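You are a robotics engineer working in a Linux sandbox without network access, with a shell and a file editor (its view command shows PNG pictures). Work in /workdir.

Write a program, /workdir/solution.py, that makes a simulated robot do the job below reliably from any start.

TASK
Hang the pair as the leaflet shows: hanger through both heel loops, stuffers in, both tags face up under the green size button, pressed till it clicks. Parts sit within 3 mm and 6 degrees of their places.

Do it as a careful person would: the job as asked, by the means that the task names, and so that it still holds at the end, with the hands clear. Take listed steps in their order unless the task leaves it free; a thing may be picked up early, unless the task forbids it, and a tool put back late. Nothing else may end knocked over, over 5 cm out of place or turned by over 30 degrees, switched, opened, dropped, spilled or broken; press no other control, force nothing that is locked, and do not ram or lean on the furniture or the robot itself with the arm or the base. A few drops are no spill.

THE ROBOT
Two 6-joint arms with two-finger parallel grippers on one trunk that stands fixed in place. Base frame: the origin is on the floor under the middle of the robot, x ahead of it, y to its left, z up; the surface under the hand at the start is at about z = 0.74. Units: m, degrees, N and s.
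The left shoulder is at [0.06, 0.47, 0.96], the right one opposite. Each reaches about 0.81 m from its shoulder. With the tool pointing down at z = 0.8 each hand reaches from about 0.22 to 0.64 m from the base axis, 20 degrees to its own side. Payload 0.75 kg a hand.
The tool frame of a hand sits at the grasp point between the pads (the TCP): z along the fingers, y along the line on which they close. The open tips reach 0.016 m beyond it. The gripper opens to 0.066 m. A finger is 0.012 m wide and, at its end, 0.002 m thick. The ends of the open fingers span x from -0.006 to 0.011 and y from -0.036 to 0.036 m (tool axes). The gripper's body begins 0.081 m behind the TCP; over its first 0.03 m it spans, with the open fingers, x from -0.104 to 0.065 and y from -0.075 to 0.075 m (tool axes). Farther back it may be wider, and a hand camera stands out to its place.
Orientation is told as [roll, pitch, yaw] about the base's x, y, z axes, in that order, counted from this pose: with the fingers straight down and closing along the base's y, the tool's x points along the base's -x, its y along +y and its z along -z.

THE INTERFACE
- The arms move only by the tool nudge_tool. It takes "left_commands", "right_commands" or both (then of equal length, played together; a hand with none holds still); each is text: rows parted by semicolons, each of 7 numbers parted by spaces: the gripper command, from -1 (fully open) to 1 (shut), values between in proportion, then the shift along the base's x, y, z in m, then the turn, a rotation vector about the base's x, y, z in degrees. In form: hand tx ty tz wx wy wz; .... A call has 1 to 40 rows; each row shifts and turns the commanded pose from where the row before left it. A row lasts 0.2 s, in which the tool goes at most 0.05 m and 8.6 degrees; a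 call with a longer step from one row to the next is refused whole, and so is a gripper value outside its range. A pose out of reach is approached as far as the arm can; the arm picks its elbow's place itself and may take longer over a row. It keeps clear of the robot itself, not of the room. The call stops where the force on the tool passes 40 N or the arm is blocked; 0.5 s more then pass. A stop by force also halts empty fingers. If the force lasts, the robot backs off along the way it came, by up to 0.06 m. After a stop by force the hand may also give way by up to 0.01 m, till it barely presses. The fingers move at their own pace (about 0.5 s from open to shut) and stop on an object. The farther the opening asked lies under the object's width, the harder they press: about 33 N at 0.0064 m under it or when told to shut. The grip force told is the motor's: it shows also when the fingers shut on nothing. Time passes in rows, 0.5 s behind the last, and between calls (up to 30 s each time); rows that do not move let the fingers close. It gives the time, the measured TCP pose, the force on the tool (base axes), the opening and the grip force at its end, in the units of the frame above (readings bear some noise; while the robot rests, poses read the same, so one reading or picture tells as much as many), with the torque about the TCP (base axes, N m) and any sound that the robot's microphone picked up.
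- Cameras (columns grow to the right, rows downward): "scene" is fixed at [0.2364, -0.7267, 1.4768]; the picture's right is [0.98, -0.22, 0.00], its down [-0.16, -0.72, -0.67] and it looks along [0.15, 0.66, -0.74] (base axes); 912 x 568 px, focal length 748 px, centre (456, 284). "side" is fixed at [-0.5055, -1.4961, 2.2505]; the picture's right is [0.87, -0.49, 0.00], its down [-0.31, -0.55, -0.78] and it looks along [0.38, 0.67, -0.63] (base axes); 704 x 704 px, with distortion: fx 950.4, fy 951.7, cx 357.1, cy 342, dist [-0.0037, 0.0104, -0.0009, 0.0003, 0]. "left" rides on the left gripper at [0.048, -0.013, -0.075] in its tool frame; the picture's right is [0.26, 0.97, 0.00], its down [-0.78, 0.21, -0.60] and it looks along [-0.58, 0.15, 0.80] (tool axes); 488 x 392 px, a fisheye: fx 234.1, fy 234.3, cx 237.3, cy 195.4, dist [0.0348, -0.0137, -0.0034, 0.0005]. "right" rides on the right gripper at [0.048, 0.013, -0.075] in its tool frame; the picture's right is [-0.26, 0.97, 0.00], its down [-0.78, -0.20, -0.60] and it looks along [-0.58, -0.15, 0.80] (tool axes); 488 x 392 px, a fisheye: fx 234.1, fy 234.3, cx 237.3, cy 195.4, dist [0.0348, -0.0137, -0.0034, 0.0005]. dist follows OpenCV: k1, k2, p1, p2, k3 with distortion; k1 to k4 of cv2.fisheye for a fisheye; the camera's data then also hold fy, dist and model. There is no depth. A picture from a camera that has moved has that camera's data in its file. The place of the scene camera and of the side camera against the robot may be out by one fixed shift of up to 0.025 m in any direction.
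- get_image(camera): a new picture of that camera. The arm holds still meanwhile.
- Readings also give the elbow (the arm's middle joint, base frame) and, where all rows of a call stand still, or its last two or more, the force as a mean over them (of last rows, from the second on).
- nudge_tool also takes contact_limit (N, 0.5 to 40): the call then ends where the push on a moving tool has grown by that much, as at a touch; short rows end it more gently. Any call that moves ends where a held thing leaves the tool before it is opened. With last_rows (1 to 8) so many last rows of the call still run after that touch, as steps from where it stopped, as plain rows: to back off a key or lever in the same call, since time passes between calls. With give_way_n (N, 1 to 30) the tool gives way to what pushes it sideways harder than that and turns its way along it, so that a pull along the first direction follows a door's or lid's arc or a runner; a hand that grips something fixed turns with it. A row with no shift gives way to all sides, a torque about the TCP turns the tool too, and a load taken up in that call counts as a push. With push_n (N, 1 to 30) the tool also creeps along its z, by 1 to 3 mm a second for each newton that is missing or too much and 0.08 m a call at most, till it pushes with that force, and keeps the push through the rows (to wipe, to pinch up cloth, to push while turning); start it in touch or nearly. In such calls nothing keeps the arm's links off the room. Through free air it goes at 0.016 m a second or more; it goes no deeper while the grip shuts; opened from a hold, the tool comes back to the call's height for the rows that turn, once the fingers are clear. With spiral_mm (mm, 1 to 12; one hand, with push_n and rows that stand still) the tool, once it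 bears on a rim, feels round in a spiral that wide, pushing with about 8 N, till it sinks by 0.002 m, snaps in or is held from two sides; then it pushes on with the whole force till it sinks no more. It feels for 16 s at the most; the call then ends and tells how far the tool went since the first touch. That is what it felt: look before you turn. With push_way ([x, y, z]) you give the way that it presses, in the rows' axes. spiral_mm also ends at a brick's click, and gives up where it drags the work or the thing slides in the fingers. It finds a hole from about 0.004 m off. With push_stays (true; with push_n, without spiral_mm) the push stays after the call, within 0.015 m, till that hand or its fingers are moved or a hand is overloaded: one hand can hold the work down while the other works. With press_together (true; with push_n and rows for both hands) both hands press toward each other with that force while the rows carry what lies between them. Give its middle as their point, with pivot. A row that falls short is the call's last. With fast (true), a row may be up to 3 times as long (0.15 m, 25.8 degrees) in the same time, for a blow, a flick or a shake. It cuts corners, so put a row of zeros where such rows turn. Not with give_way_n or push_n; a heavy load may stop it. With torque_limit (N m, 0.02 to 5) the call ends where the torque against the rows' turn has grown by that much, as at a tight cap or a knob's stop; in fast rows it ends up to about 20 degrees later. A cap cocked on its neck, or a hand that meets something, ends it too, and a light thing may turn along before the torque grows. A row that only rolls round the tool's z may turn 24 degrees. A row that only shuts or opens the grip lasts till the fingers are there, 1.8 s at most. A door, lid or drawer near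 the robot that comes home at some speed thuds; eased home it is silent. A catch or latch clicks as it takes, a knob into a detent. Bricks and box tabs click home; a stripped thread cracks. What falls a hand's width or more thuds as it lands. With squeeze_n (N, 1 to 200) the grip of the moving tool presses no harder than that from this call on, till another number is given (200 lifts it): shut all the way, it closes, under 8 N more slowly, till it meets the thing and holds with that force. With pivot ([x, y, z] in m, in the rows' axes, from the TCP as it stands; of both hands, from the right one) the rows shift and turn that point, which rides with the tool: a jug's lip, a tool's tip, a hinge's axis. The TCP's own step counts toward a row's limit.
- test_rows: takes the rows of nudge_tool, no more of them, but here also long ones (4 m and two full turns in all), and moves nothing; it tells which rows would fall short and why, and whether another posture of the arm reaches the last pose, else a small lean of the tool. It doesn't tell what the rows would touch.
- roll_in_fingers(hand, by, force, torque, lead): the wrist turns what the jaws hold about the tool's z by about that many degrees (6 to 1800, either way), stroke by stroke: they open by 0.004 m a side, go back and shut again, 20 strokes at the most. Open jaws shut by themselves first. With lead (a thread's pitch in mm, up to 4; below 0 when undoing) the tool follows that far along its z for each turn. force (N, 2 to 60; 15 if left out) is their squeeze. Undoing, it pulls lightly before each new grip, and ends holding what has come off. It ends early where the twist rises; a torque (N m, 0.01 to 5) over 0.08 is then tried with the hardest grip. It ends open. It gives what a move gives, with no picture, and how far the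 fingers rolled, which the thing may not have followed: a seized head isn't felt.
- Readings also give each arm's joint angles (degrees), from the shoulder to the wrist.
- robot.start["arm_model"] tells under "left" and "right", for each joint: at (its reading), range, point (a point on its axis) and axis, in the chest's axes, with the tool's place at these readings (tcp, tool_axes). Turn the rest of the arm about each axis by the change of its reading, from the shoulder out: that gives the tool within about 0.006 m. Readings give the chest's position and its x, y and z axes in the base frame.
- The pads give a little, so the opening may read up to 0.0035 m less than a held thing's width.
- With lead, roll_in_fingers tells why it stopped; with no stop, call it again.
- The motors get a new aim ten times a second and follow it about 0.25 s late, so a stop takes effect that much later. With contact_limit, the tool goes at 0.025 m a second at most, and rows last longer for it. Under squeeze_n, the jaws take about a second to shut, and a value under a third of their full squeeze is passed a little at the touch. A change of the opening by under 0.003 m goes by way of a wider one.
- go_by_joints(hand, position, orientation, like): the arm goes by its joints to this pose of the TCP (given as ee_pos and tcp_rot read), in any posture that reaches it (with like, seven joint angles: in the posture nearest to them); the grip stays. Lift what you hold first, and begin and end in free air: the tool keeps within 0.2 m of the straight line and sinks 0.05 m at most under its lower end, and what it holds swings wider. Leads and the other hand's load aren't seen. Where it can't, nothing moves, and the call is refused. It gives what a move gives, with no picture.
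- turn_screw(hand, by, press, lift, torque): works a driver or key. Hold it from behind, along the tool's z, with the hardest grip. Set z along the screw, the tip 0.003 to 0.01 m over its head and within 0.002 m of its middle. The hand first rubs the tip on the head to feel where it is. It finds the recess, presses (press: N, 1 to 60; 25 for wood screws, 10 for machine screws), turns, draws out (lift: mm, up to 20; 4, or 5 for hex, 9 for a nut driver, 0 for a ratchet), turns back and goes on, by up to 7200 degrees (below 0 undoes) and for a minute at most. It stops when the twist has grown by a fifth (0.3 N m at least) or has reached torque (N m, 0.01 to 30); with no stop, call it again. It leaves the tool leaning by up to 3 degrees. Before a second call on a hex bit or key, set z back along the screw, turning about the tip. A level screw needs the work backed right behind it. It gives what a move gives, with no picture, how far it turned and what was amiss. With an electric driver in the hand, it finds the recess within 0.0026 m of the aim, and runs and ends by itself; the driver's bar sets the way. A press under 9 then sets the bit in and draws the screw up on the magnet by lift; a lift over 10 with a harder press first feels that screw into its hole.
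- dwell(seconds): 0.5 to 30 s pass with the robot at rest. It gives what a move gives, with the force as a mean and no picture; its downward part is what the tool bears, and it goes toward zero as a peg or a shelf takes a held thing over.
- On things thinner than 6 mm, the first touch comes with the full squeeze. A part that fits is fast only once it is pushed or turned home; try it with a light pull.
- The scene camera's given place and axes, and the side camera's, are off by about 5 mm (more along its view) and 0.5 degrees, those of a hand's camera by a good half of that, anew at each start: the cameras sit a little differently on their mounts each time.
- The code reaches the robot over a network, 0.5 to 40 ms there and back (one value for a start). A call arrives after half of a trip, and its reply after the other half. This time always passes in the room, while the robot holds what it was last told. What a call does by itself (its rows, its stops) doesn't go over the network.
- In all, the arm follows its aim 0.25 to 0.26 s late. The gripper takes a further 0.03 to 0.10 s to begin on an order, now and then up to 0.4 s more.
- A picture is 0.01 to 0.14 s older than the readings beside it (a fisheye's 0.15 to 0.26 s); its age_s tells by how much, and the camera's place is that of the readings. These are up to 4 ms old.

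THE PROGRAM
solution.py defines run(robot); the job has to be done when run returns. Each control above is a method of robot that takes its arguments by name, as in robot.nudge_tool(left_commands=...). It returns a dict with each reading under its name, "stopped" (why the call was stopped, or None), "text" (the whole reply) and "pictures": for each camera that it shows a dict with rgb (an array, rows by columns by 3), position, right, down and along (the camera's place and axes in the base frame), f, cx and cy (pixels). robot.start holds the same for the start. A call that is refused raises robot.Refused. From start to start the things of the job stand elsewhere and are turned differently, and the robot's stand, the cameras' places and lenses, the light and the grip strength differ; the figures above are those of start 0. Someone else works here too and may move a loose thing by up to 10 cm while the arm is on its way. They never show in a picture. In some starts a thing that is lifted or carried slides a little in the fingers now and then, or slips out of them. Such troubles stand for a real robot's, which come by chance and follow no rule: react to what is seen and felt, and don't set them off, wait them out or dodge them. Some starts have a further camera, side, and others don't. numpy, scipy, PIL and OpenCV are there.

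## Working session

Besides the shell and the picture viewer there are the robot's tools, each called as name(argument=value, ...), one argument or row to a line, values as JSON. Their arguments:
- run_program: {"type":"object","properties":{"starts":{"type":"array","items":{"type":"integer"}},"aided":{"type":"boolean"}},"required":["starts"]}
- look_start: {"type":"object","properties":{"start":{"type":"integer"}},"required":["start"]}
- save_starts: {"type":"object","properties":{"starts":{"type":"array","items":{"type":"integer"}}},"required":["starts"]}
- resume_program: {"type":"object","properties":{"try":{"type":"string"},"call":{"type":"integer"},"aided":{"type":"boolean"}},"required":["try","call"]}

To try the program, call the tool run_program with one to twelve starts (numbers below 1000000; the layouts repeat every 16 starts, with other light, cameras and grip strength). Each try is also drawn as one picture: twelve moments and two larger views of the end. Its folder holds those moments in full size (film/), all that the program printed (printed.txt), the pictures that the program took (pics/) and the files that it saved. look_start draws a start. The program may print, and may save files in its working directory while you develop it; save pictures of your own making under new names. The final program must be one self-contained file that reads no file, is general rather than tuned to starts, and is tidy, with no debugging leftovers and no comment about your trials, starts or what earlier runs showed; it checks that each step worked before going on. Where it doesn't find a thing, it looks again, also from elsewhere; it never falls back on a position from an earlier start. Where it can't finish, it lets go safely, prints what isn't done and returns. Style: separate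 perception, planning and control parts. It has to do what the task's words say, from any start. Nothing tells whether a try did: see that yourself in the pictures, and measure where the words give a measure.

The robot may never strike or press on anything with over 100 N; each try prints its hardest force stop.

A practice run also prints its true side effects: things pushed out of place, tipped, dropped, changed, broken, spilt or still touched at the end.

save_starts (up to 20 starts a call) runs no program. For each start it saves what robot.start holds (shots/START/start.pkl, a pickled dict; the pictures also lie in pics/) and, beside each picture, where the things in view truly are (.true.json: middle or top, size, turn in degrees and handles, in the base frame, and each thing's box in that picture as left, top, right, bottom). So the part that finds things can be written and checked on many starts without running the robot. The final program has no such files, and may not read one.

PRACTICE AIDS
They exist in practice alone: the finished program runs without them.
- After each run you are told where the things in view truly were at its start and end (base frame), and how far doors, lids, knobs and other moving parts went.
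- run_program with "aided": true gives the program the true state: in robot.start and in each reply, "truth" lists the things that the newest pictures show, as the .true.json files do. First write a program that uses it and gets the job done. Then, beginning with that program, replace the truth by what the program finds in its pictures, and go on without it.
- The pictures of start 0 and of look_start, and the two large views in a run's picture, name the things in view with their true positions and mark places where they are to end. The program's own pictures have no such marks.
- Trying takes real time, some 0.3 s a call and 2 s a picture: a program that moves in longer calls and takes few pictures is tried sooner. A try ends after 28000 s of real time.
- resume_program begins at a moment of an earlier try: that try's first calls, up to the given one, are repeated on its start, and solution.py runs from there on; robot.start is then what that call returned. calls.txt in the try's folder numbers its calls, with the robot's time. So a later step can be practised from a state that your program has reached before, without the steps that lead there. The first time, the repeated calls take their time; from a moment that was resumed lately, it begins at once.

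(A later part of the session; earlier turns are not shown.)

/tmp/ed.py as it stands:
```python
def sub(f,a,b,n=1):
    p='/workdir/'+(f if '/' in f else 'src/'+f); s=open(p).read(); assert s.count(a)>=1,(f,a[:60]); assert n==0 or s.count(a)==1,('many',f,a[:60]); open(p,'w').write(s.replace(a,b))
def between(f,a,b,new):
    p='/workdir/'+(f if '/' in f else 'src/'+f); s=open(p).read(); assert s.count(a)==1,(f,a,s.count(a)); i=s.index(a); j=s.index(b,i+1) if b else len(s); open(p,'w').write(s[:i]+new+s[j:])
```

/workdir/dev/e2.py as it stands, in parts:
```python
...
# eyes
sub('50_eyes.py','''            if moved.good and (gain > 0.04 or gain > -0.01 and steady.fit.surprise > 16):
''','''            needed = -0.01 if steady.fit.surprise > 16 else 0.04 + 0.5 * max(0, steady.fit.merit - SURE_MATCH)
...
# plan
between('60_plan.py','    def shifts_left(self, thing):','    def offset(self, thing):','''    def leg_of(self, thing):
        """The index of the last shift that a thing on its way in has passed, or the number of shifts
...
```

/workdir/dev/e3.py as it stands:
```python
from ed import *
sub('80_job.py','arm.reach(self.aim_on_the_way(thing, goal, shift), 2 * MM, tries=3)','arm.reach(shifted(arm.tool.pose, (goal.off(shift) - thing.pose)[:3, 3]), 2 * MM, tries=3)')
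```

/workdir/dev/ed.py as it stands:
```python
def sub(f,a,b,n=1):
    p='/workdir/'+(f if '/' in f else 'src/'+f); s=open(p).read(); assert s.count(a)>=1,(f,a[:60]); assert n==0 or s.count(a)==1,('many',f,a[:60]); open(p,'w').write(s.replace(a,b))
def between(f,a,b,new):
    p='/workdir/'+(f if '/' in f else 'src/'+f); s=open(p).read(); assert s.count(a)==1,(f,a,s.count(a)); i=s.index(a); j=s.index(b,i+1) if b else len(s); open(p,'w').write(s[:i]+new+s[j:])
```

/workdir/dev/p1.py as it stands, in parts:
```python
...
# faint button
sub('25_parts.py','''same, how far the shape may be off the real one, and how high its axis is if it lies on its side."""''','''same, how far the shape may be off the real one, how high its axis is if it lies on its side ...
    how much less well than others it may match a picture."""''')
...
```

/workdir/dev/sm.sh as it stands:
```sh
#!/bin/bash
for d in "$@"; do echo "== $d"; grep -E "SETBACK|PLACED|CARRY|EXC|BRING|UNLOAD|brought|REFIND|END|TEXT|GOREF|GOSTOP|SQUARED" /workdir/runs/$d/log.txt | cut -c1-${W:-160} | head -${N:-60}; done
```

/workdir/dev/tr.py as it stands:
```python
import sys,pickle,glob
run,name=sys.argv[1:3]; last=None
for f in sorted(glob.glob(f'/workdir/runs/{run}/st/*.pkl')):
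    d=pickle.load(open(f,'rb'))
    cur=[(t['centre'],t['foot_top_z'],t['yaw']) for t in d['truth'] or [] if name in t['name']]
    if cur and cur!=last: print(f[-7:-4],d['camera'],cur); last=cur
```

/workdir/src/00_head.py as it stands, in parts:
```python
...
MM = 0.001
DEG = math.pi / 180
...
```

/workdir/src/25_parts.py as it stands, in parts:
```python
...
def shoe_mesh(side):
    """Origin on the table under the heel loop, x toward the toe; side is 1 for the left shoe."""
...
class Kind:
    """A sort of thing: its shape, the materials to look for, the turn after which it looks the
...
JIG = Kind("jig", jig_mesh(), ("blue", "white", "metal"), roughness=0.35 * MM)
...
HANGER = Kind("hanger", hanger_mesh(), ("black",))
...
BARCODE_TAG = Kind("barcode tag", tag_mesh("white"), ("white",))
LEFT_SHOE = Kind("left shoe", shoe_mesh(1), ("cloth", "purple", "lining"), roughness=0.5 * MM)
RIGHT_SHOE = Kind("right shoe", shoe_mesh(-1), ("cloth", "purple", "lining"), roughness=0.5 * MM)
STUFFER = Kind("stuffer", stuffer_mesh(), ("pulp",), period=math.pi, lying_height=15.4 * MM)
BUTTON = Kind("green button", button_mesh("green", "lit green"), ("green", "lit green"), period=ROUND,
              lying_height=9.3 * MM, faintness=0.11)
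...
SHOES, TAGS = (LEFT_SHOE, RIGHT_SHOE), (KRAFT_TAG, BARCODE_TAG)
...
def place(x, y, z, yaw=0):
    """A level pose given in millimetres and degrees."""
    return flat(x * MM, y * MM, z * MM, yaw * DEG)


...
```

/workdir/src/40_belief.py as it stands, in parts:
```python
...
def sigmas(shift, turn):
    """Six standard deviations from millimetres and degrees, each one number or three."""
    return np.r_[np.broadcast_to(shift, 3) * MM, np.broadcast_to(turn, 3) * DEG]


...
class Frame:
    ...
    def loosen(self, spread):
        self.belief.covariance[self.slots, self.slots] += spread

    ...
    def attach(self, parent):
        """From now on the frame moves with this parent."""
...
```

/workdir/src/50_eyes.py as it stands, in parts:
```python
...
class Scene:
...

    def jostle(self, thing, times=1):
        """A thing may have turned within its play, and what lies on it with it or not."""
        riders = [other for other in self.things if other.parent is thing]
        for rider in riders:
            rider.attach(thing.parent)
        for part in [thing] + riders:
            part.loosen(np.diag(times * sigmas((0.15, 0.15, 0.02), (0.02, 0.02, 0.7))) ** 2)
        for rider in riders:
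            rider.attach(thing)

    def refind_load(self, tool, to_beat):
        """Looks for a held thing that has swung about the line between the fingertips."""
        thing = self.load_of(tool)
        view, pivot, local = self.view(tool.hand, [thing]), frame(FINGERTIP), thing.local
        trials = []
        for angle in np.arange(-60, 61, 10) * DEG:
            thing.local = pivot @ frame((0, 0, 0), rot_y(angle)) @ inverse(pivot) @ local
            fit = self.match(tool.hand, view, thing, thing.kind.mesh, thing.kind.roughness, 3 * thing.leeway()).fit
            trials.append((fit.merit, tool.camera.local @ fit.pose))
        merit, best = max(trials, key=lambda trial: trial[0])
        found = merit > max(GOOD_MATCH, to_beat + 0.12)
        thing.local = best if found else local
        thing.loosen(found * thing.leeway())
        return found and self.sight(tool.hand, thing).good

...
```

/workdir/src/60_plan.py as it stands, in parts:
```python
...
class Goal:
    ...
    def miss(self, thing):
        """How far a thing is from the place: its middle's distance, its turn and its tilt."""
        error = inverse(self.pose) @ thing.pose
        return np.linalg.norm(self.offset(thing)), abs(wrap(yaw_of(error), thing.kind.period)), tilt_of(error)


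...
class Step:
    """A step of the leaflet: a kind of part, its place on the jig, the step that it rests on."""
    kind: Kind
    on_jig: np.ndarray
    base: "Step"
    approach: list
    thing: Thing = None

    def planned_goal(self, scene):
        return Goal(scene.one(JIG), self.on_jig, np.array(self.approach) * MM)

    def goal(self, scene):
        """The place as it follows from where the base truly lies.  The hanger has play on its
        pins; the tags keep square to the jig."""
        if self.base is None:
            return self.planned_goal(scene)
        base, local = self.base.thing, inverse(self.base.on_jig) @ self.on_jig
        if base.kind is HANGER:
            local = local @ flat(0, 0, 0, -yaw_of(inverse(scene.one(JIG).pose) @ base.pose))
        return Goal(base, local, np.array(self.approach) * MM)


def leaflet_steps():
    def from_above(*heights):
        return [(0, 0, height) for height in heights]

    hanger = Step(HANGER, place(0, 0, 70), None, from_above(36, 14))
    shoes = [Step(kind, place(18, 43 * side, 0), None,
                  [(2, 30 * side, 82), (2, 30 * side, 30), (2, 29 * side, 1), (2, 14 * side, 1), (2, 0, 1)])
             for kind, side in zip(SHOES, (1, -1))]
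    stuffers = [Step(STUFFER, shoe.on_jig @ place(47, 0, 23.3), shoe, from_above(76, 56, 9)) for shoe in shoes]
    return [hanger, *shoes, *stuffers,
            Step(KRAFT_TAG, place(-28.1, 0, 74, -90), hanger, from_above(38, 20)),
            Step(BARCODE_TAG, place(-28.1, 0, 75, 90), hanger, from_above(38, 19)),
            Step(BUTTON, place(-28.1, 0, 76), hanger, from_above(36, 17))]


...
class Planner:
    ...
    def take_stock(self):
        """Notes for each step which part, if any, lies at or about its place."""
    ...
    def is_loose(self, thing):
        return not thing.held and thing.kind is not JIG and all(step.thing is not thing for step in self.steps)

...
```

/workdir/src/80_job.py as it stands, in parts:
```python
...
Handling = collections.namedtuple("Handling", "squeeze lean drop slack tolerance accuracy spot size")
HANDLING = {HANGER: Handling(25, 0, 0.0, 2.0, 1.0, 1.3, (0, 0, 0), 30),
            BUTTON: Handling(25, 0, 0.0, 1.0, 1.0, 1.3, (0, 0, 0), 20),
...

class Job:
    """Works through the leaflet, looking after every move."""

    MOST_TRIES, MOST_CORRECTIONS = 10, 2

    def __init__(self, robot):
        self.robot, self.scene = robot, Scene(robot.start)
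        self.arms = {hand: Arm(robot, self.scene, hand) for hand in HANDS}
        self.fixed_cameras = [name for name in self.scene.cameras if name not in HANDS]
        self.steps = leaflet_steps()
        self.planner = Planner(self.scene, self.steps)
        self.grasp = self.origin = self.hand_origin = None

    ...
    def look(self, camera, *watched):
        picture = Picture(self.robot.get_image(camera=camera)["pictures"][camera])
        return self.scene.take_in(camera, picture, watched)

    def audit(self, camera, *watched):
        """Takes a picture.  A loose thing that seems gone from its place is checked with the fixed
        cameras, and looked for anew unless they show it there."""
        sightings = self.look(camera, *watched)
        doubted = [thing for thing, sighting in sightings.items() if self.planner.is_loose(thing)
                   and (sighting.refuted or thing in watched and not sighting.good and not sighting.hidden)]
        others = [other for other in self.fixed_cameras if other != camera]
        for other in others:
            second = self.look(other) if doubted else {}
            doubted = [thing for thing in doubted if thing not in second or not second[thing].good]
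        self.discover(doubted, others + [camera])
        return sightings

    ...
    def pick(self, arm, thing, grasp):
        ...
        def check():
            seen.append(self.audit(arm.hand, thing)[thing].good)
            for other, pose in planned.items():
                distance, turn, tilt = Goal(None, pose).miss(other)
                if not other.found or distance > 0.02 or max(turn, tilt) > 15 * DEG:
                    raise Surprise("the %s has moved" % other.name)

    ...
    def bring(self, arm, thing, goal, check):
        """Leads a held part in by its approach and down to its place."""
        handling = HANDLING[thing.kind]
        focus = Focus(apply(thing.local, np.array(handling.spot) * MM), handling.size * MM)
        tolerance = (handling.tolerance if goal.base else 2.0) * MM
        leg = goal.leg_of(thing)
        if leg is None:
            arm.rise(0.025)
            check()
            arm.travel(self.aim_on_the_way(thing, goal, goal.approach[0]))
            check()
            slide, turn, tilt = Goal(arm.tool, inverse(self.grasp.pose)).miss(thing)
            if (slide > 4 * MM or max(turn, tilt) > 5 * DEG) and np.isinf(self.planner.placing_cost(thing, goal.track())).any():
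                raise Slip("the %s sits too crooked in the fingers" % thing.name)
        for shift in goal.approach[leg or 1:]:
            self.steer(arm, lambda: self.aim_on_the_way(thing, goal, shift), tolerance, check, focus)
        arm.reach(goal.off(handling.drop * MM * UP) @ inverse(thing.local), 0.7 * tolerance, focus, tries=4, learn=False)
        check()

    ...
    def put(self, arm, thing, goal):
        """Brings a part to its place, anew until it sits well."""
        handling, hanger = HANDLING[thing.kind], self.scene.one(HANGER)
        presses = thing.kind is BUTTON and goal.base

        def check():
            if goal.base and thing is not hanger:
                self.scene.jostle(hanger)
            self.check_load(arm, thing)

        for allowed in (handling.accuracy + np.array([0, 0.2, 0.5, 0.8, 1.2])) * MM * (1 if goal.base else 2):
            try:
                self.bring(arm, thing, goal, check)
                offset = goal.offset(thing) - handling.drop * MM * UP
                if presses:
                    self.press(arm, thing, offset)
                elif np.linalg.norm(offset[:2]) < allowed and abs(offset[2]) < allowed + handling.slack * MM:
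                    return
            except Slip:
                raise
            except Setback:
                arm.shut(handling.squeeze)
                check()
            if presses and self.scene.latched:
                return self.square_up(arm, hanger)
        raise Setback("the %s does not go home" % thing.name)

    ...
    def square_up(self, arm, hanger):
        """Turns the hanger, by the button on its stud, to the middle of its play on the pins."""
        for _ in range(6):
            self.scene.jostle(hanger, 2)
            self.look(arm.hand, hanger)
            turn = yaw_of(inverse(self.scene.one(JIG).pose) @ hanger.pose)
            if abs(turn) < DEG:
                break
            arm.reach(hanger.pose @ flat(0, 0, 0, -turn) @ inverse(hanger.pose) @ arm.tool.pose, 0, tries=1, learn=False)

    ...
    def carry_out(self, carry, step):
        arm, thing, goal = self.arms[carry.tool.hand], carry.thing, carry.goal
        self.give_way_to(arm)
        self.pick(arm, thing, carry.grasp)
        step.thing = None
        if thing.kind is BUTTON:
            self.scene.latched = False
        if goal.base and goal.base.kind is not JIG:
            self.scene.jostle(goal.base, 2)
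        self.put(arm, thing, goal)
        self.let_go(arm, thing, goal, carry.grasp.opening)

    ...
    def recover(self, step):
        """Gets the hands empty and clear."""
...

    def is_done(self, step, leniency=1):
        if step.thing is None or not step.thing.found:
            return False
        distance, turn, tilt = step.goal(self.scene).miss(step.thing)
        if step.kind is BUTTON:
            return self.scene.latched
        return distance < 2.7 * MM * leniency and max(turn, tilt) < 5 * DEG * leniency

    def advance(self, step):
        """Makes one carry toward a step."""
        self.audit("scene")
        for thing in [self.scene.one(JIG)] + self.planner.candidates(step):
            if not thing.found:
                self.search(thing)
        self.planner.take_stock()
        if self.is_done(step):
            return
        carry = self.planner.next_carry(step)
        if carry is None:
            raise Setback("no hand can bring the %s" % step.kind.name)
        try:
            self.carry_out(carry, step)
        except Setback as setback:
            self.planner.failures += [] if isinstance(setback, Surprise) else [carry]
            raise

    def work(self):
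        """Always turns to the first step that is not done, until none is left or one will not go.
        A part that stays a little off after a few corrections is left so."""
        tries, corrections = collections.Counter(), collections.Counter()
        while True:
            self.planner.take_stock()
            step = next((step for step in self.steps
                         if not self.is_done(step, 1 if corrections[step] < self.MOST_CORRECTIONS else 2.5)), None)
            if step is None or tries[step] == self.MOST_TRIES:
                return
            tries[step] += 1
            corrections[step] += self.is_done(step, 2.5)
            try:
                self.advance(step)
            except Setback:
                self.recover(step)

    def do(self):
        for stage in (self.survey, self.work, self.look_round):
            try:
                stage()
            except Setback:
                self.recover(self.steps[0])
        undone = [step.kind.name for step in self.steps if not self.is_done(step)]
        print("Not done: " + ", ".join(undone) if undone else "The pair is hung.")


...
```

View /workdir/v/o.png

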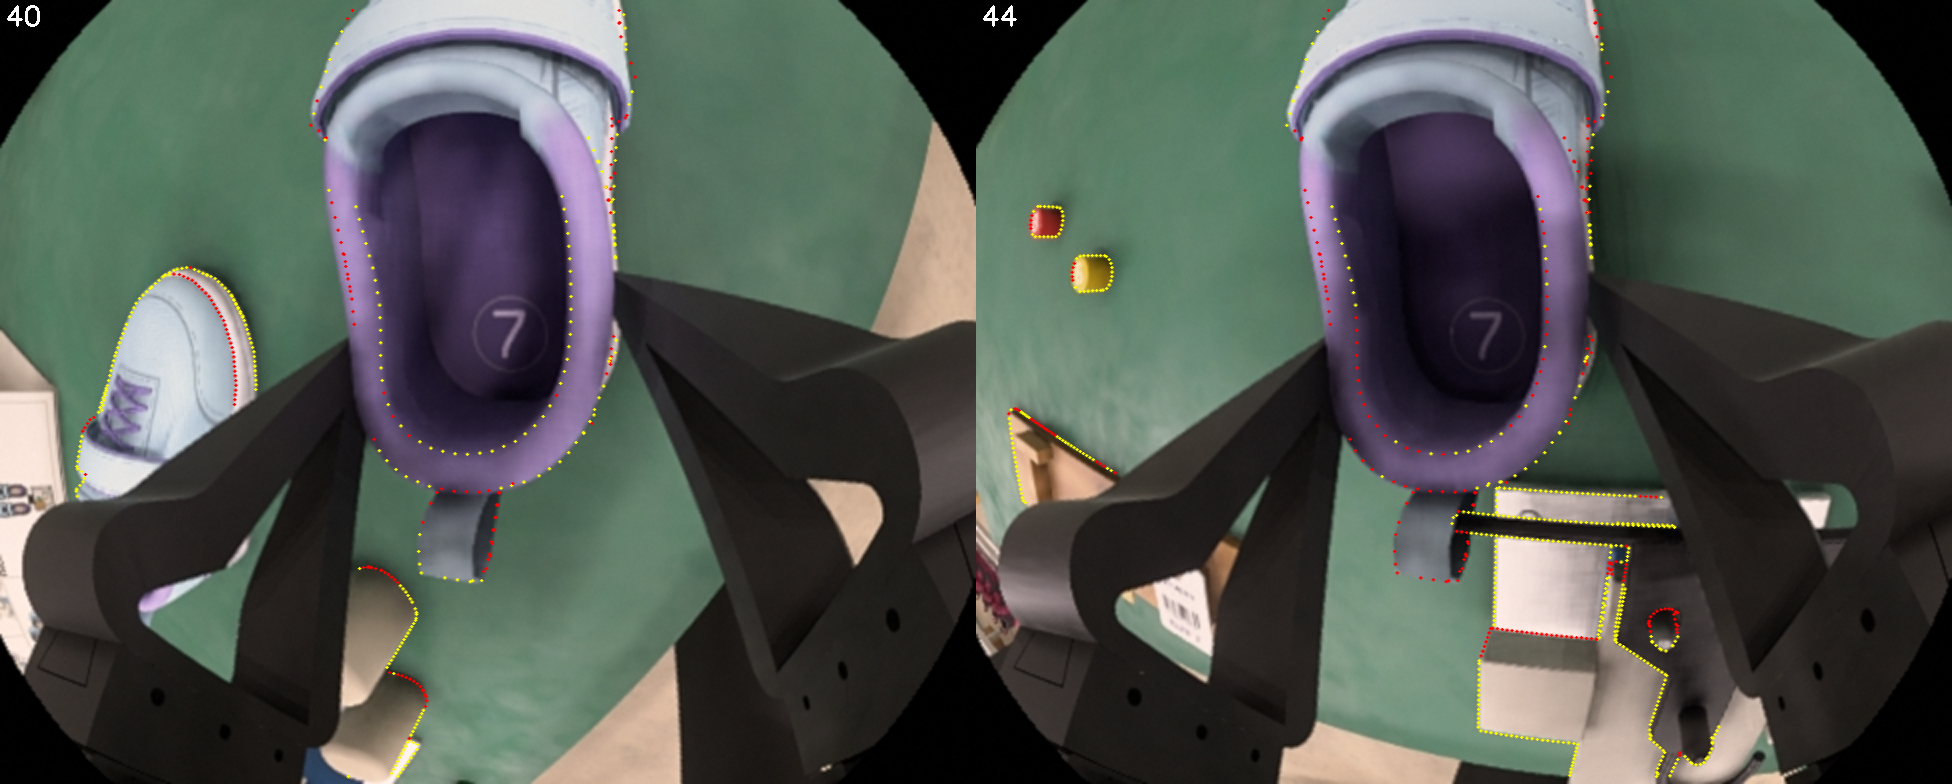

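```bash
cd /workdir/dev && cat > e6.py <<'EOF'
from ed import *
sub('25_parts.py','''LEFT_SHOE = Kind("left shoe", shoe_mesh(1), ("cloth", "purple", "lining"), roughness=0.5 * MM)
RIGHT_SHOE = Kind("right shoe", shoe_mesh(-1), ("cloth", "purple", "lining"), roughness=0.5 * MM)
''','''LEFT_SHOE, RIGHT_SHOE = (Kind(name, shoe_mesh(side), ("cloth", "purple", "lining"), roughness=0.5 * MM, faintness=0.08)
                         for name, side in (("left shoe", 1), ("right shoe", -1)))
''')
between('50_eyes.py','    def jostle(self, thing','    def refind_load','''    def jostle(self, thing):
        """A thing may have been nudged, the hanger within its play, and what lies on it with it or not."""
        sigma = sigmas((0.15, 0.15, 0.02), (0.02, 0.02, 1)) if thing.kind is HANGER else sigmas((0.45, 0.3, 0.02), (0.02, 0.02, 0.3))
        riders = [other for other in self.things if other.parent is thing]
        for rider in riders:
            rider.attach(thing.parent)
        for part in [thing] + riders:
            part.loosen(np.diag(sigma ** 2))
        for rider in riders:
            rider.attach(thing)

''')
sub('80_job.py','''        if goal.base and goal.base.kind is not JIG:
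            self.scene.jostle(goal.base, 2)
''','')
sub('80_job.py','self.scene.jostle(hanger, 2)','self.scene.jostle(hanger)')
sub('80_job.py','''            if goal.base and thing is not hanger:
                self.scene.jostle(hanger)
''','''            if goal.base and thing is not hanger:
                self.scene.jostle(hanger if thing.kind in SHOES else goal.base)
''')
sub('80_job.py','0.7 * tolerance, focus, tries=4, learn=False)','0.7 * accuracy, focus, tries=4, learn=False)')
sub('80_job.py','''        tolerance = (handling.tolerance if goal.base else 2.0) * MM
''','''        tolerance, accuracy = np.array((handling.tolerance, handling.accuracy) if goal.base else (2, 2)) * MM
''')
between('80_job.py','HANDLING = {','class Job:','''HANDLING = {HANGER: Handling(25, 0, 0.0, 2.0, 1.0, 1.2, (0, 0, 0), 30),
            BUTTON: Handling(25, 0, 0.0, 1.0, 1.0, 1.2, (0, 0, 0), 20),
            STUFFER: Handling(12, 0, 2.2, 2.0, 1.5, 0.9, (0, 0, 15), 30),
            **dict.fromkeys(SHOES, Handling(25, 3, 1.0, 1.0, 1.5, 1.4, (40, 0, 55), 50)),
            **dict.fromkeys(TAGS, Handling(12, 0, 0.5, 5.0, 1.0, 1.2, (0, 0, 0), 25))}


''')
sub('80_job.py','(handling.accuracy + np.array([0, 0.2, 0.5, 0.8, 1.2])) * MM * (1 if goal.base else 2)','((handling.accuracy if goal.base else 3) + np.array([0, 0.2, 0.5, 0.8, 1.2])) * MM')
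sub('60_plan.py','place(47, 0, 23.3), shoe, from_above(76, 56, 9))','place(47.2, 0, 23.3), shoe, [(1.5, 0, 76), (1.5, 0, 56), (1, 0, 9)])')
sub('60_plan.py','place(18, 43 * side, 0)','place(18.3, 43 * side, 0)')
sub('60_plan.py','''    thing: Thing = None

    def planned_goal''','''    thing: Thing = None
    tries: int = 0
    corrections: int = 0

    def is_within(self, scene, millimetres):
        """Whether its part sits within that distance, and twice as many degrees, of its place."""
        if self.thing is None or not self.thing.found:
            return False
        distance, turn, tilt = self.goal(scene).miss(self.thing)
        return scene.latched if self.kind is BUTTON else distance < millimetres * MM and max(turn, tilt) < 2 * millimetres * DEG

    def planned_goal''')
between('80_job.py','    def is_done(self, step','    def advance(','''    def is_done(self, step):
        """A part that stays a little off after two corrections is left so."""
        return step.is_within(self.scene, self.LIMITS[min(step.corrections, 2)])

''')
between('80_job.py','    def work(self):','    def do(self):','''    def work(self):
        """Always turns to the first step that is not done, until none is left or one will not go."""
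        while True:
            self.planner.take_stock()
            step = next((step for step in self.steps if not self.is_done(step)), None)
            if step is None or step.tries == self.MOST_TRIES:
                return
            is_correction = step.is_within(self.scene, self.LIMITS[-1])
            try:
                self.advance(step)
            except Setback:
                self.recover(step)
            step.tries, step.corrections = step.tries + 1, step.corrections + is_correction

''')
sub('80_job.py','if not self.is_done(step)]\n        print','if not step.is_within(self.scene, 3)]\n        print')
sub('80_job.py','    MOST_TRIES, MOST_CORRECTIONS = 10, 2\n','    MOST_TRIES, LIMITS = 12, (2.3, 2.7, 7)\n')
between('80_job.py','    def audit(self','        others = [other','''    def audit(self, camera, *watched, trusted=False):
        """Takes a picture.  A loose thing that seems gone from its place, or a watched one that shows
        badly and is not trusted, is checked with the fixed cameras, and looked for anew unless they
        show it there."""
        sightings = self.look(camera, *watched)
        doubted = [thing for thing, sighting in sightings.items() if self.planner.is_loose(thing)
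                   and (sighting.refuted or thing in watched and not (trusted or sighting.good or sighting.hidden))]
''')
sub('80_job.py','self.audit(arm.hand, thing)[thing].good','self.audit(arm.hand, thing, trusted=any(seen))[thing].good')
EOF
python e6.py; cd ..; python dev/build.py
```

```text
2709 lines
```

run_program(
  starts=[7,9,10,11],
  aided=true,
)

```text
start 7: the program ran to its end; ended at 538 s after 300 calls; force stops 0; side effects: none; picture: runs/022_start7/film.png
truly, at the start (base frame, m): studded hanger middle [0.309, 0.47, 0.771], turned -101.0 degrees; kraft tag middle [0.299, 0.37, 0.763], turned -101.0 degrees; barcode tag middle [0.287, 0.306, 0.763], turned -101.0 degrees; light blue trainer middle [0.504, -0.214, 0.782], turned -97.0 degrees; pulp stuffer middle [0.31, -0.057, 0.772], turned 23.0 degrees; light blue trainer middle [0.517, -0.04, 0.782], turned -153.0 degrees; pulp stuffer middle [0.381, -0.311, 0.772], turned -45.0 degrees; green size button middle [0.306, 0.149, 0.748], turned 10.0 degrees; shoe strap middle [0.521, -0.049, 0.802], turned to -0.0 degrees (shut 0.0, open 110.0); shoe strap middle [0.513, -0.215, 0.802], turned to -0.0 degrees (shut 0.0, open 110.0); yellow size button middle [0.47, 0.32, 0.748], turned -90.0 degrees; tag rest middle [0.306, 0.404, 0.751], turned -101.0 degrees; red size button middle [0.51, 0.38, 0.748], turned -90.0 degrees; leaflet middle [0.756, 0.018, 0.873], turned -81.0 degrees
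truly, at the end (base frame, m): studded hanger middle [0.356, 0.049, 0.819], turned -90.0 degrees; kraft tag middle [0.354, 0.069, 0.815], turned 179.0 degrees; barcode tag middle [0.354, 0.03, 0.816], turned 0.0 degrees; light blue trainer middle [0.482, 0.094, 0.782], turned -90.0 degrees; pulp stuffer middle [0.449, 0.095, 0.795], turned 91.0 degrees; light blue trainer middle [0.482, 0.008, 0.782], turned -91.0 degrees; pulp stuffer middle [0.447, 0.008, 0.795], turned 89.0 degrees; green size button middle [0.354, 0.049, 0.825], turned 8.0 degrees; tag rest middle [0.306, 0.404, 0.751], turned -101.0 degrees
truly, parts that move: shoe strap turns from 0 (shut) to 110 (open) degrees: -0 at the start, -0 to -0 on the way, -0 at the end; shoe strap turns from 0 (shut) to 110 (open) degrees: -0 at the start, -0 to -0 on the way, -0 at the end; shoe strap turns from 0 (shut) to 110 (open) degrees: -0 at the start, -0 to -0 on the way, -0 at the end; shoe strap turns from 0 (shut) to 110 (open) degrees: -0 at the start, -0 to -0 on the way, -0 at the end; shoe strap turns from 0 (shut) to 110 (open) degrees: -0 at the start, -0 to -0 on the way, -0 at the end; shoe strap turns from 0 (shut) to 110 (open) degrees: -0 at the start, -0 to -0 on the way, -0 at the end; shoe strap turns from 0 (shut) to 110 (open) degrees: -0 at the start, -0 to -0 on the way, -0 at the end; shoe strap turns from 0 (shut) to 110 (open) degrees: -0 at the start, -0 to -0 on the way, -0 at the end
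The pair is hung.

start 9: the program ran to its end; ended at 607 s after 387 calls; force stops 0; side effects: none; picture: runs/022_start9/film.png
truly, at the start (base frame, m): studded hanger middle [0.375, 0.263, 0.771], turned -92.0 degrees; kraft tag middle [0.38, 0.163, 0.763], turned -92.0 degrees; barcode tag middle [0.378, 0.098, 0.763], turned -92.0 degrees; light blue trainer middle [0.609, -0.344, 0.782], turned -124.0 degrees; pulp stuffer middle [0.394, 0.027, 0.772], turned -70.0 degrees; light blue trainer middle [0.529, -0.091, 0.782], turned -14.0 degrees; pulp stuffer middle [0.549, -0.48, 0.772], turned -27.0 degrees; green size button middle [0.422, -0.159, 0.748], turned -59.0 degrees; tag rest middle [0.382, 0.198, 0.751], turned -92.0 degrees; shoe strap middle [0.532, -0.082, 0.802], turned to -0.0 degrees (shut 0.0, open 110.0); yellow size button middle [0.52, 0.22, 0.748], turned -90.0 degrees; red size button middle [0.56, 0.28, 0.748], turned -90.0 degrees; shoe strap middle [0.617, -0.349, 0.802], turned to -0.0 degrees (shut 0.0, open 110.0)
truly, at the end (base frame, m): studded hanger middle [0.406, -0.05, 0.819], turned -90.0 degrees; kraft tag middle [0.405, -0.03, 0.815], turned 179.0 degrees; barcode tag middle [0.404, -0.07, 0.816], turned -1.0 degrees; light blue trainer middle [0.532, -0.008, 0.782], turned -89.0 degrees; pulp stuffer middle [0.499, -0.095, 0.795], turned -90.0 degrees; light blue trainer middle [0.532, -0.093, 0.782], turned -90.0 degrees; pulp stuffer middle [0.496, -0.007, 0.795], turned -90.0 degrees; green size button middle [0.405, -0.05, 0.825], turned -59.0 degrees; tag rest middle [0.382, 0.198, 0.751], turned -92.0 degrees
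truly, parts that move: shoe strap turns from 0 (shut) to 110 (open) degrees: -0 at the start, -0 to -0 on the way, -0 at the end; shoe strap turns from 0 (shut) to 110 (open) degrees: -0 at the start, -0 to -0 on the way, -0 at the end; shoe strap turns from 0 (shut) to 110 (open) degrees: -0 at the start, -0 to -0 on the way, -0 at the end; shoe strap turns from 0 (shut) to 110 (open) degrees: -0 at the start, -0 to -0 on the way, -0 at the end; shoe strap turns from 0 (shut) to 110 (open) degrees: -0 at the start, -0 to -0 on the way, -0 at the end; shoe strap turns from 0 (shut) to 110 (open) degrees: -0 at the start, -0 to -0 on the way, -0 at the end; shoe strap turns from 0 (shut) to 110 (open) degrees: -0 at the start, -0 to -0 on the way, -0 at the end; shoe strap turns from 0 (shut) to 110 (open) degrees: -0 at the start, -0 to -0 on the way, -0 at the end
The pair is hung.

start 10: the program ran to its end; ended at 518 s after 320 calls; force stops 0; side effects: none; picture: runs/022_start10/film.png
truly, at the start (base frame, m): studded hanger middle [0.352, 0.333, 0.771], turned -86.0 degrees; kraft tag middle [0.369, 0.234, 0.763], turned -86.0 degrees; barcode tag middle [0.374, 0.169, 0.763], turned -86.0 degrees; light blue trainer middle [0.52, -0.419, 0.782], turned -41.0 degrees; pulp stuffer middle [0.341, -0.311, 0.772], turned -10.0 degrees; light blue trainer middle [0.521, -0.207, 0.782], turned -157.0 degrees; pulp stuffer middle [0.31, -0.196, 0.772], turned -107.0 degrees; green size button middle [0.395, 0.076, 0.748], turned 32.0 degrees; tag rest middle [0.366, 0.269, 0.751], turned -86.0 degrees; shoe strap middle [0.524, -0.216, 0.802], turned to -0.0 degrees (shut 0.0, open 110.0); yellow size button middle [0.52, 0.22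, 0.748], turned -90.0 degrees; red size button middle [0.56, 0.28, 0.748], turned -90.0 degrees; shoe strap middle [0.526, -0.412, 0.802], turned to -0.0 degrees (shut 0.0, open 110.0)
truly, at the end (base frame, m): studded hanger middle [0.406, -0.051, 0.819], turned -89.0 degrees; kraft tag middle [0.405, -0.03, 0.815], turned 178.0 degrees; barcode tag middle [0.405, -0.071, 0.816], turned 1.0 degrees; light blue trainer middle [0.531, -0.006, 0.782], turned -89.0 degrees; pulp stuffer middle [0.496, -0.005, 0.795], turned -89.0 degrees; light blue trainer middle [0.531, -0.094, 0.782], turned -88.0 degrees; pulp stuffer middle [0.498, -0.093, 0.795], turned -89.0 degrees; green size button middle [0.404, -0.051, 0.825], turned -14.0 degrees; tag rest middle [0.366, 0.269, 0.751], turned -86.0 degrees
truly, parts that move: shoe strap turns from 0 (shut) to 110 (open) degrees: -0 at the start, -0 to -0 on the way, -0 at the end; shoe strap turns from 0 (shut) to 110 (open) degrees: -0 at the start, -0 to -0 on the way, -0 at the end; shoe strap turns from 0 (shut) to 110 (open) degrees: -0 at the start, -0 to -0 on the way, -0 at the end; shoe strap turns from 0 (shut) to 110 (open) degrees: -0 at the start, -0 to -0 on the way, -0 at the end; shoe strap turns from 0 (shut) to 110 (open) degrees: -0 at the start, -0 to -0 on the way, -0 at the end; shoe strap turns from 0 (shut) to 110 (open) degrees: -0 at the start, -0 to -0 on the way, -0 at the end; shoe strap turns from 0 (shut) to 110 (open) degrees: -0 at the start, -0 to -0 on the way, -0 at the end; shoe strap turns from 0 (shut) to 110 (open) degrees: -0 at the start, -0 to -0 on the way, -0 at the end
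The pair is hung.

start 11: the program ran to its end; ended at 621 s after 374 calls; force stops 1, the hardest at 40 N; side effects: none; picture: runs/022_start11/film.png
truly, at the start (base frame, m): studded hanger middle [0.363, 0.286, 0.771], turned -87.0 degrees; kraft tag middle [0.378, 0.187, 0.763], turned -87.0 degrees; barcode tag middle [0.382, 0.122, 0.763], turned -87.0 degrees; light blue trainer middle [0.476, -0.396, 0.782], turned -151.0 degrees; pulp stuffer middle [0.316, -0.022, 0.772], turned 121.0 degrees; light blue trainer middle [0.559, -0.127, 0.782], turned 41.0 degrees; pulp stuffer middle [0.408, -0.228, 0.772], turned 25.0 degrees; green size button middle [0.428, -0.107, 0.748], turned -78.0 degrees; shoe strap middle [0.553, -0.119, 0.802], turned to -0.0 degrees (shut 0.0, open 110.0); tag rest middle [0.376, 0.222, 0.751], turned -87.0 degrees; yellow size button middle [0.47, 0.17, 0.748], turned -90.0 degrees; shoe strap middle [0.481, -0.404, 0.802], turned to -0.0 degrees (shut 0.0, open 110.0); red size button middle [0.51, 0.23, 0.748], turned -90.0 degrees
truly, at the end (base frame, m): studded hanger middle [0.356, -0.099, 0.819], turned -90.0 degrees; kraft tag middle [0.355, -0.079, 0.815], turned 180.0 degrees; barcode tag middle [0.354, -0.119, 0.816], turned 0.0 degrees; light blue trainer middle [0.482, -0.056, 0.782], turned -88.0 degrees; pulp stuffer middle [0.447, -0.141, 0.795], turned 89.0 degrees; light blue trainer middle [0.481, -0.143, 0.782], turned -89.0 degrees; pulp stuffer middle [0.448, -0.055, 0.795], turned 91.0 degrees; green size button middle [0.354, -0.099, 0.825], turned -75.0 degrees; tag rest middle [0.376, 0.222, 0.751], turned -87.0 degrees
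truly, parts that move: shoe strap turns from 0 (shut) to 110 (open) degrees: -0 at the start, -0 to -0 on the way, -0 at the end; shoe strap turns from 0 (shut) to 110 (open) degrees: -0 at the start, -0 to -0 on the way, -0 at the end; shoe strap turns from 0 (shut) to 110 (open) degrees: -0 at the start, -0 to -0 on the way, -0 at the end; shoe strap turns from 0 (shut) to 110 (open) degrees: -0 at the start, -0 to -0 on the way, -0 at the end; shoe strap turns from 0 (shut) to 110 (open) degrees: -0 at the start, -0 to -0 on the way, -0 at the end; shoe strap turns from 0 (shut) to 110 (open) degrees: -0 at the start, -0 to -0 on the way, -0 at the end; shoe strap turns from 0 (shut) to 110 (open) degrees: -0 at the start, -0 to -0 on the way, -0 at the end; shoe strap turns from 0 (shut) to 110 (open) degrees: -0 at the start, -0 to -0 on the way, -0 at the end
The pair is hung.
```

```bash
cd /workdir && W=110 dev/sm.sh 022_start7 022_start9 022_start10 022_start11 | grep -v -E "brought|TEXT None|PLACED" | sed 's/ from .*//' ; cd dev && python fin.py 022_start7 022_start9 022_start10 022_start11; grep -n "TEXT" ../runs/022_start11/log.txt | cut -c1-220
```

```text
== 022_start7
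  19.0 CARRY hanger left final tip [-28.   0.   7.] lean 5b roll 0 cost 0.9
  75.4 CARRY left shoe right aside tip [64.  0. 48.] lean 0b roll 0 cost 5.2
 146.0 CARRY left shoe left final tip [64.  0. 48.] lean 20b roll 0 cost 3.4
 217.4 CARRY right shoe left final tip [38.  0. 51.] lean 25b roll 0 cost 8.9
 318.9 CARRY stuffer left final tip [ 0.  0. 52.] lean 20c roll 0 cost 1.4
 364.7 CARRY stuffer right final tip [ 0.  0. 52.] lean 30b roll 0 cost 3.9
 414.5 CARRY kraft tag left final tip [-36.   0.  -3.] lean 0b roll 0 cost 2.4
 455.7 CARRY barcode tag left final tip [-41.   0.  -3.] lean 5b roll 0 cost 3.7
 490.6 CARRY green button left final tip [0. 0. 6.] lean 5b roll 0 cost 0.5
 523.2   SQUARED 0.6
 537.4 END cpu 136 pics 110 calls 300
== 022_start9
  20.7 CARRY hanger left final tip [-28.   0.   9.] lean 25b roll 0 cost 3.1
  89.5 CARRY right shoe right aside tip [64.  0. 48.] lean 15b roll 0 cost 3.4
 152.7 CARRY left shoe right final tip [42.  0. 55.] lean 25b roll -5 cost 9.7
 222.7 CARRY right shoe right final tip [64.  0. 48.] lean 20b roll 0 cost 2.1
 288.1 CARRY stuffer right final tip [ 0.  0. 52.] lean 35c roll 0 cost 5.2
 341.3 CARRY stuffer left aside tip [ 0.  0. 52.] lean 10c roll 0 cost 5.2
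 379.2 CARRY stuffer right final tip [ 0.  0. 52.] lean 25c roll 0 cost 1.9
 429.6 CARRY stuffer left final tip [ 0.  0. 52.] lean 35b roll 0 cost 7.8
 466.3 CARRY kraft tag left final tip [-36.   0.  -3.] lean 20b roll 0 cost 3.5
 506.8 CARRY barcode tag left final tip [-41.   0.  -3.] lean 25c roll 0 cost 9.2
 556.5 CARRY green button right final tip [0. 0. 7.] lean 15c roll 0 cost 0.8
 596.6   SQUARED 0.1
 606.4 END cpu 120 pics 133 calls 387
== 022_start10
  20.5 CARRY hanger left final tip [-28.   0.   9.] lean 30b roll 0 cost 3.2
  66.2 CARRY left shoe right final tip [42.  0. 55.] lean 30b roll 0 cost 8.2
 172.2 CARRY right shoe right final tip [64.  0. 48.] lean 16b roll -5 cost 2.3
 235.9 CARRY stuffer right final tip [ 0.  0. 52.] lean 35b roll 0 cost 4.5
 304.6 CARRY stuffer right final tip [ 0.  0. 52.] lean 20c roll 0 cost 1.5
 350.7 CARRY kraft tag left final tip [-36.   0.  -3.] lean 20c roll 0 cost 3.8
 397.0 CARRY barcode tag left final tip [-41.   0.  -3.] lean 35c roll 0 cost 6.9
 428.8 CARRY stuffer right final tip [ 0.  0. 52.] lean 25c roll 0 cost 2.1
 459.5 CARRY green button left final tip [0. 0. 8.] lean 30b roll 0 cost 2.1
 506.3   SQUARED 0.8
 517.9 END cpu 108 pics 108 calls 320
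== 022_start11
  19.1 CARRY hanger left final tip [-28.   0.   9.] lean 30b roll 0 cost 3.6
  62.1 CARRY right shoe right aside tip [64.  0. 48.] lean 14c roll 10 cost 6.6
 112.9 SETBACK left shoe : the right shoe has moved
 117.7 CARRY green button right aside tip [0. 0. 7.] lean 10b roll 0 cost 2.6
 156.4 CARRY left shoe right final tip [64.  0. 48.] lean 21b roll -5 cost 2.2
 218.8 CARRY stuffer right aside tip [ 0.  0. 52.] lean 0b roll 0 cost 0.7
 246.8 CARRY right shoe right aside tip [64.  0. 48.] lean 22c roll 10 cost 7.2
 296.4    TEXT stopped in row 12 (right hand): the force on the tool passed its limit at 40 N (the readings ar
 297.2   BRINGFAIL the right arm was stopped: stopped in row 12 (right hand): the force on the tool passed its
 320.5 CARRY right shoe right final tip [64.  0. 48.] lean 5b roll 0 cost 0.5
 378.6 CARRY stuffer right final tip [ 0.  0. 52.] lean 20b roll 0 cost 1.4
 403.4   REFIND True
 417.5 CARRY stuffer right final tip [ 0.  0. 52.] lean 25c roll 0 cost 2.3
 446.8 CARRY stuffer right final tip [ 0.  0. 52.] lean 5b roll 0 cost 2.1
 496.9 CARRY kraft tag left final tip [-36.   0.  -3.] lean 25c roll 0 cost 4.0
 535.5 CARRY barcode tag left final tip [-41.   0.  -3.] lean 30b roll 0 cost 8.8
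 572.2 CARRY green button right final tip [0. 0. 6.] lean 0b roll 0 cost 0.4
 611.7   SQUARED -0.6
 620.9 END cpu 173 pics 142 calls 374
022_start7 hanger [ 0. -1.] 0
    shoe [0. 1.] 0 stuffer jig [1.8 2. ] in shoe [1.8 1. ] yaw 1 tilt 3
    shoe [0. 1.] -1 stuffer jig [-0.2  1. ] in shoe [-0.2 -0.6] yaw -1 tilt 3
    kraft [ 0.4 -0.9] -1 t0 barco [ 0.4 -0.1] 0 t0 green [ 0.4 -1. ] 0 t0
022_start9 hanger [0. 0.] 0
    shoe [ 0. -1.] 1 stuffer jig [-1.2  0. ] in shoe [-1.2  1.6] yaw 0 tilt 3
    shoe [0. 0.] 0 stuffer jig [ 1.8 -2. ] in shoe [ 1.8 -2. ] yaw 0 tilt 3
    kraft [1.4 0.1] -1 t0 barco [ 0.4 -0.1] -1 t0 green [1.4 0. ] 0 t0
022_start10 hanger [ 0. -1.] 1
    shoe [-1.  1.] 1 stuffer jig [-1.2  2. ] in shoe [-0.2  1.6] yaw 1 tilt 2
    shoe [-1. -1.] 2 stuffer jig [0.8 0. ] in shoe [1.9 2.2] yaw 1 tilt 2
    kraft [1.4 0.1] -2 t0 barco [ 1.4 -1.1] 1 t0 green [ 0.4 -1. ] 0 t0
022_start11 hanger [0. 1.] 0
    shoe [0. 1.] 2 stuffer jig [0.8 2. ] in shoe [0.9 2.2] yaw 1 tilt 2
    shoe [-1.  0.] 1 stuffer jig [-0.2  2. ] in shoe [0.8 2.6] yaw -1 tilt 2
    kraft [1.4 1.1] 0 t0 barco [0.4 0.9] 0 t0 green [0.4 1. ] 0 t0
194: 296.4    TEXT stopped in row 12 (right hand): the force on the tool passed its limit at 40 N (the readings are from after the stop); the commanded pose is now the measured one []
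482: 606.2    TEXT None ['heard: snap']
```

```bash
cd /workdir; grep -E "^ *(24[6-9]|2[5-9][0-9]|3[01][0-9])\." runs/022_start11/log.txt | sed 's/  */ /g; s/\[ /[/g' | cut -c1-250 | grep -v "in hand" | head -40; cd dev;  python tr.py 022_start11 "light blue trainer" | head -24 | cut -c1-130
```

```text
 246.8 mv r n4 28.8mm err [0.4 -0.6 -0.1] [-0. -0.1 0.1] dq [-0. -3.32 -1.17 -0.01 4.49 0.02] qe [-0.07 -0.01 0.05 -0.07 -0.1 -0.14] trim [-0.11 -0.08 0.09 0.03] el 103 F [0.6, 0.0, -1.8]
 246.8 pic 50 call 129 right 0.2s rig:0.34/123/1 jig:0.54/260/1 lef:0.48/217/1 han:0.48/181/1 res:0.39/78/1 stu:0.48/20/0 bar:0.37/63/0 kra:0.29/65/1 *stu:0.61/117/0
 246.8 PLACED stuffer 0.7 mm 0.2 0.5 deg [0.92 0.39 0.11]
 246.8 pic 51 call 130 scene 0.3s res:0.47/235/0 lef:0.57/260/1 jig:0.73/246/1 rig:0.44/221/0 han:0.69/162/1 kra:0.53/171/0 bar:0.71/150/0 stu:0.56/70/0 stu:0.70/50/0 red:0.67/30/0 yel:0.72/29/0 gre:0.03/15/1!
 246.8 CARRY right shoe right aside tip [64. 0. 48.] lean 22c roll 10 cost 7.2 from [659. -245. 740.] 131 to [510. -215. 740.] -90 call 130
 273.8 mv r n42 213.0mm err [0. -1.3 -4. ] [-0. 0.5 0.1] dq [-0.57 9. -9. -9. 9. 9. ] qe [-0.19 0.32 0.05 0.29 -0.07 -0.28] trim [-0.17 -0.07 -0.11 0.08] el 46 F [9.6, 5.2, 0.8]
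 273.8 pic 52 call 134 right 0.1s *rig:0.52/229/2
 276.5 mv r n7 40.9mm err [0.5 -0.1 0.3] [-0.1 0.1 0. ] dq [0.13 2.98 2.18 -0.79 -5.12 1.36] qe [-0.02 0.2 -0.44 -0. 0.33 -0.15] trim [-0.19 -0.03 -0.2 0.22] el 48 F [-8.7, -5.7, -4.1]
 276.5 pic 53 call 136 right 0.4s *rig:0.39/224/1
 276.5 steered [0.82 0.08 0.49] [-0.13 -0.13 0.22]
 279.0 mv r n5 30.5mm err [-0.2 -0.1 1.5] [0.1 0. 0.1] dq [-0.01 2.21 1.61 -0.48 -3.5 1.61] qe [-0.03 -0.23 0.15 0.13 0.01 -0.2 ] trim [-0.16 -0.04 -0.1 0.17] el 50 F [-5.7, -2.8, -1.8]
 279.0 pic 54 call 138 right 0.4s *rig:0.33/210/1
 279.0 steered [-0.1 0.07 1.77] [-0.1 0.08 0.15]
 280.5 shut 25 gap 56.2 24.8
 280.5 pic 55 call 140 right 0.6s *rig:0.40/162/4
 282.8 mv r n3 25.0mm err [-0.3 0.3 -3.4] [0.1 0.1 0.1] dq [0. -1.94 -1.11 0.52 2.86 -1.17] qe [-0.01 0.16 0.32 0.09 -0.52 -0. ] trim [-0.24 -0.14 -0.12 0.14] el 49 F [18.0, 13.0, -2.6]
 282.8 pic 56 call 142 right 0.4s *rig:0.39/158/1
 296.4 TEXT stopped in row 12 (right hand): the force on the tool passed its limit at 40 N (the readings are from after the stop); the commanded pose is now the measured one []
 297.2 mv r n43 130.9mm err [95.2 76.5 123.4] [-0. -3.2 -134.6] dq [-9. -9. 9. 9. 3.9 -9. ] qe [16.21 10.06 -42.69 -37.63 14.24 159.5 ] trim [-0.24 -0.14 -0.12 0.14] el 36 F [18.8, 12.1, 3.4]
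 297.2 BRINGFAIL the right arm was stopped: stopped in row 12 (right hand): the force on the tool passed its limit at 40 N (the readings are from after the stop); the commanded pose is now the measured one
 298.1 shut 25 gap 56.1 24.7
 298.1 pic 57 call 146 right 0.4s *rig:0.41/131/1
 300.2 mv r n3 25.0mm err [-0. -0.4 1.5] [0. -0.2 -0.1] dq [-0. 2.05 -8.73 0.14 6.4 -1.95] qe [-0.01 -0.31 0.35 -0.06 -0.19 0.09] trim [-0.19 -0.25 0.02 0.11] el 27 F [-6.7, -5.5, -4.9]
 300.2 pic 58 call 148 right 0.4s *rig:0.45/124/2
 310.9 mv r n26 192.2mm err [0.8 0.8 0.9] [-0.1 -0.2 -0. ] dq [-9. -9. 9. 9. -9. -9.] qe [0.1 -0.03 -0.16 -0.12 -0.04 0.19] trim [-0.19 -0.18 0.03 0.13] el 80 F [-1.0, 0.0, -2.3]
 310.9 pic 59 call 151 right 0.6s *rig:0.45/174/3 lef:0.48/201/6 jig:0.54/17/0 res:0.19/52/2! stu:0.22/104/2! bar:0.32/15/2 kra:0.17/47/0!
 313.3 mv r n3 15.5mm err [-1. -0.1 -0.4] [-0.1 0.1 0. ] dq [0.67 -0.38 3.76 -0.38 -6.41 -1.54] qe [0.05 -0.02 0.12 -0.08 0.06 0.06] trim [-0.18 -0.19 0.03 0.09] el 84 F [-1.0, 0.1, -4.3]
 313.3 pic 60 call 153 right 0.6s *rig:0.43/179/0 lef:0.42/226/2 res:0.15/35/0! stu:0.17/91/2! kra:0.15/35/1!
 313.3 steered [-0.85 0.04 -0.11] [-0.29 0.35 0.17]
 315.4 mv r n2 7.3mm err [0.2 1.4 1.2] [-0.1 0.2 0. ] dq [-1.66 0.24 1.69 4.11 -1.94 -4.45] qe [0.15 0.08 -0.43 -0.13 0.47 0.4 ] trim [-0.18 -0.19 0.03 0.09] el 85 F [5.7, 1.9, -0.8]
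 316.5 mv r n1 1.3mm err [0.2 0.7 0.3] [0.3 -0.1 0. ] dq [0.02 0. 0. -0.47 0.05 0.14] qe [-0.03 -0.03 0.06 0.33 -0.1 -0.27] trim [-0.18 -0.19 0.03 0.09] el 85 F [11.8, 2.5, -1.4]
 316.5 pic 61 call 156 right 0.8s *rig:0.42/177/0 lef:0.40/197/1 jig:-0.42/1/0! res:0.10/30/3! stu:0.16/89/2! kra:0.21/16/1!
 316.5 brought right shoe 2.7 mm 0.2 0.5 deg [-0.17 -0.48 2.07] el 85
001 scene [([0.476, -0.396, 0.782], [0.74, 0.823], -151.0), ([0.559, -0.127, 0.782], [0.74, 0.823], 41.0)]
015 right [([0.476, -0.396, 0.782], [0.74, 0.823], -151.0), ([0.606, -0.188, 0.782], [0.74, 0.823], 41.0)]
032 right [([0.476, -0.396, 0.782], [0.74, 0.823], -150.0), ([0.606, -0.188, 0.782], [0.74, 0.823], 41.0)]
033 right [([0.475, -0.397, 0.805], [0.763, 0.847], -150.0), ([0.606, -0.188, 0.782], [0.74, 0.823], 41.0)]
034 right [([0.483, -0.027, 0.872], [0.826, 0.917], -89.0), ([0.606, -0.188, 0.782], [0.74, 0.823], 41.0)]
035 right [([0.484, -0.026, 0.816], [0.771, 0.862], -88.0), ([0.606, -0.188, 0.782], [0.74, 0.823], 41.0)]
036 right [([0.484, -0.027, 0.786], [0.74, 0.832], -88.0), ([0.606, -0.188, 0.782], [0.74, 0.823], 41.0)]
037 right [([0.482, -0.041, 0.787], [0.741, 0.833], -88.0), ([0.606, -0.188, 0.782], [0.74, 0.823], 41.0)]
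038 right [([0.482, -0.055, 0.786], [0.74, 0.832], -88.0), ([0.606, -0.188, 0.782], [0.74, 0.823], 41.0)]
039 right [([0.483, -0.055, 0.783], [0.74, 0.827], -88.0), ([0.606, -0.188, 0.782], [0.74, 0.823], 41.0)]
040 right [([0.482, -0.056, 0.782], [0.74, 0.823], -88.0), ([0.606, -0.188, 0.782], [0.74, 0.823], 41.0)]
055 right [([0.482, -0.056, 0.782], [0.74, 0.823], -88.0), ([0.607, -0.188, 0.782], [0.74, 0.824], 42.0)]
056 right [([0.482, -0.056, 0.782], [0.74, 0.823], -88.0), ([0.607, -0.188, 0.803], [0.762, 0.845], 42.0)]
057 right [([0.482, -0.056, 0.782], [0.74, 0.823], -88.0), ([0.599, -0.195, 0.929], [0.886, 0.972], 45.0)]
058 right [([0.482, -0.056, 0.782], [0.74, 0.823], -88.0), ([0.598, -0.195, 0.954], [0.91, 0.997], 44.0)]
059 right [([0.482, -0.056, 0.782], [0.74, 0.823], -88.0), ([0.507, -0.3, 0.804], [0.756, 0.852], 179.0)]
060 right [([0.482, -0.056, 0.782], [0.74, 0.823], -88.0), ([0.508, -0.299, 0.788], [0.741, 0.835], 180.0)]
061 right [([0.482, -0.056, 0.782], [0.74, 0.823], -88.0), ([0.509, -0.3, 0.782], [0.74, 0.825], 180.0)]
062 right [([0.482, -0.056, 0.782], [0.74, 0.823], -88.0), ([0.508, -0.3, 0.782], [0.74, 0.823], 180.0)]
068 right [([0.482, -0.056, 0.782], [0.74, 0.823], -88.0), ([0.509, -0.301, 0.782], [0.74, 0.824], 180.0)]
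069 right [([0.482, -0.056, 0.782], [0.74, 0.823], -88.0), ([0.509, -0.301, 0.806], [0.765, 0.848], 180.0)]
070 right [([0.482, -0.056, 0.782], [0.74, 0.823], -88.0), ([0.482, -0.173, 0.87], [0.825, 0.916], -90.0)]
071 right [([0.482, -0.056, 0.782], [0.74, 0.823], -88.0), ([0.483, -0.173, 0.816], [0.77, 0.862], -90.0)]
072 right [([0.482, -0.056, 0.782], [0.74, 0.823], -88.0), ([0.482, -0.171, 0.786], [0.74, 0.833], -90.0)]
```

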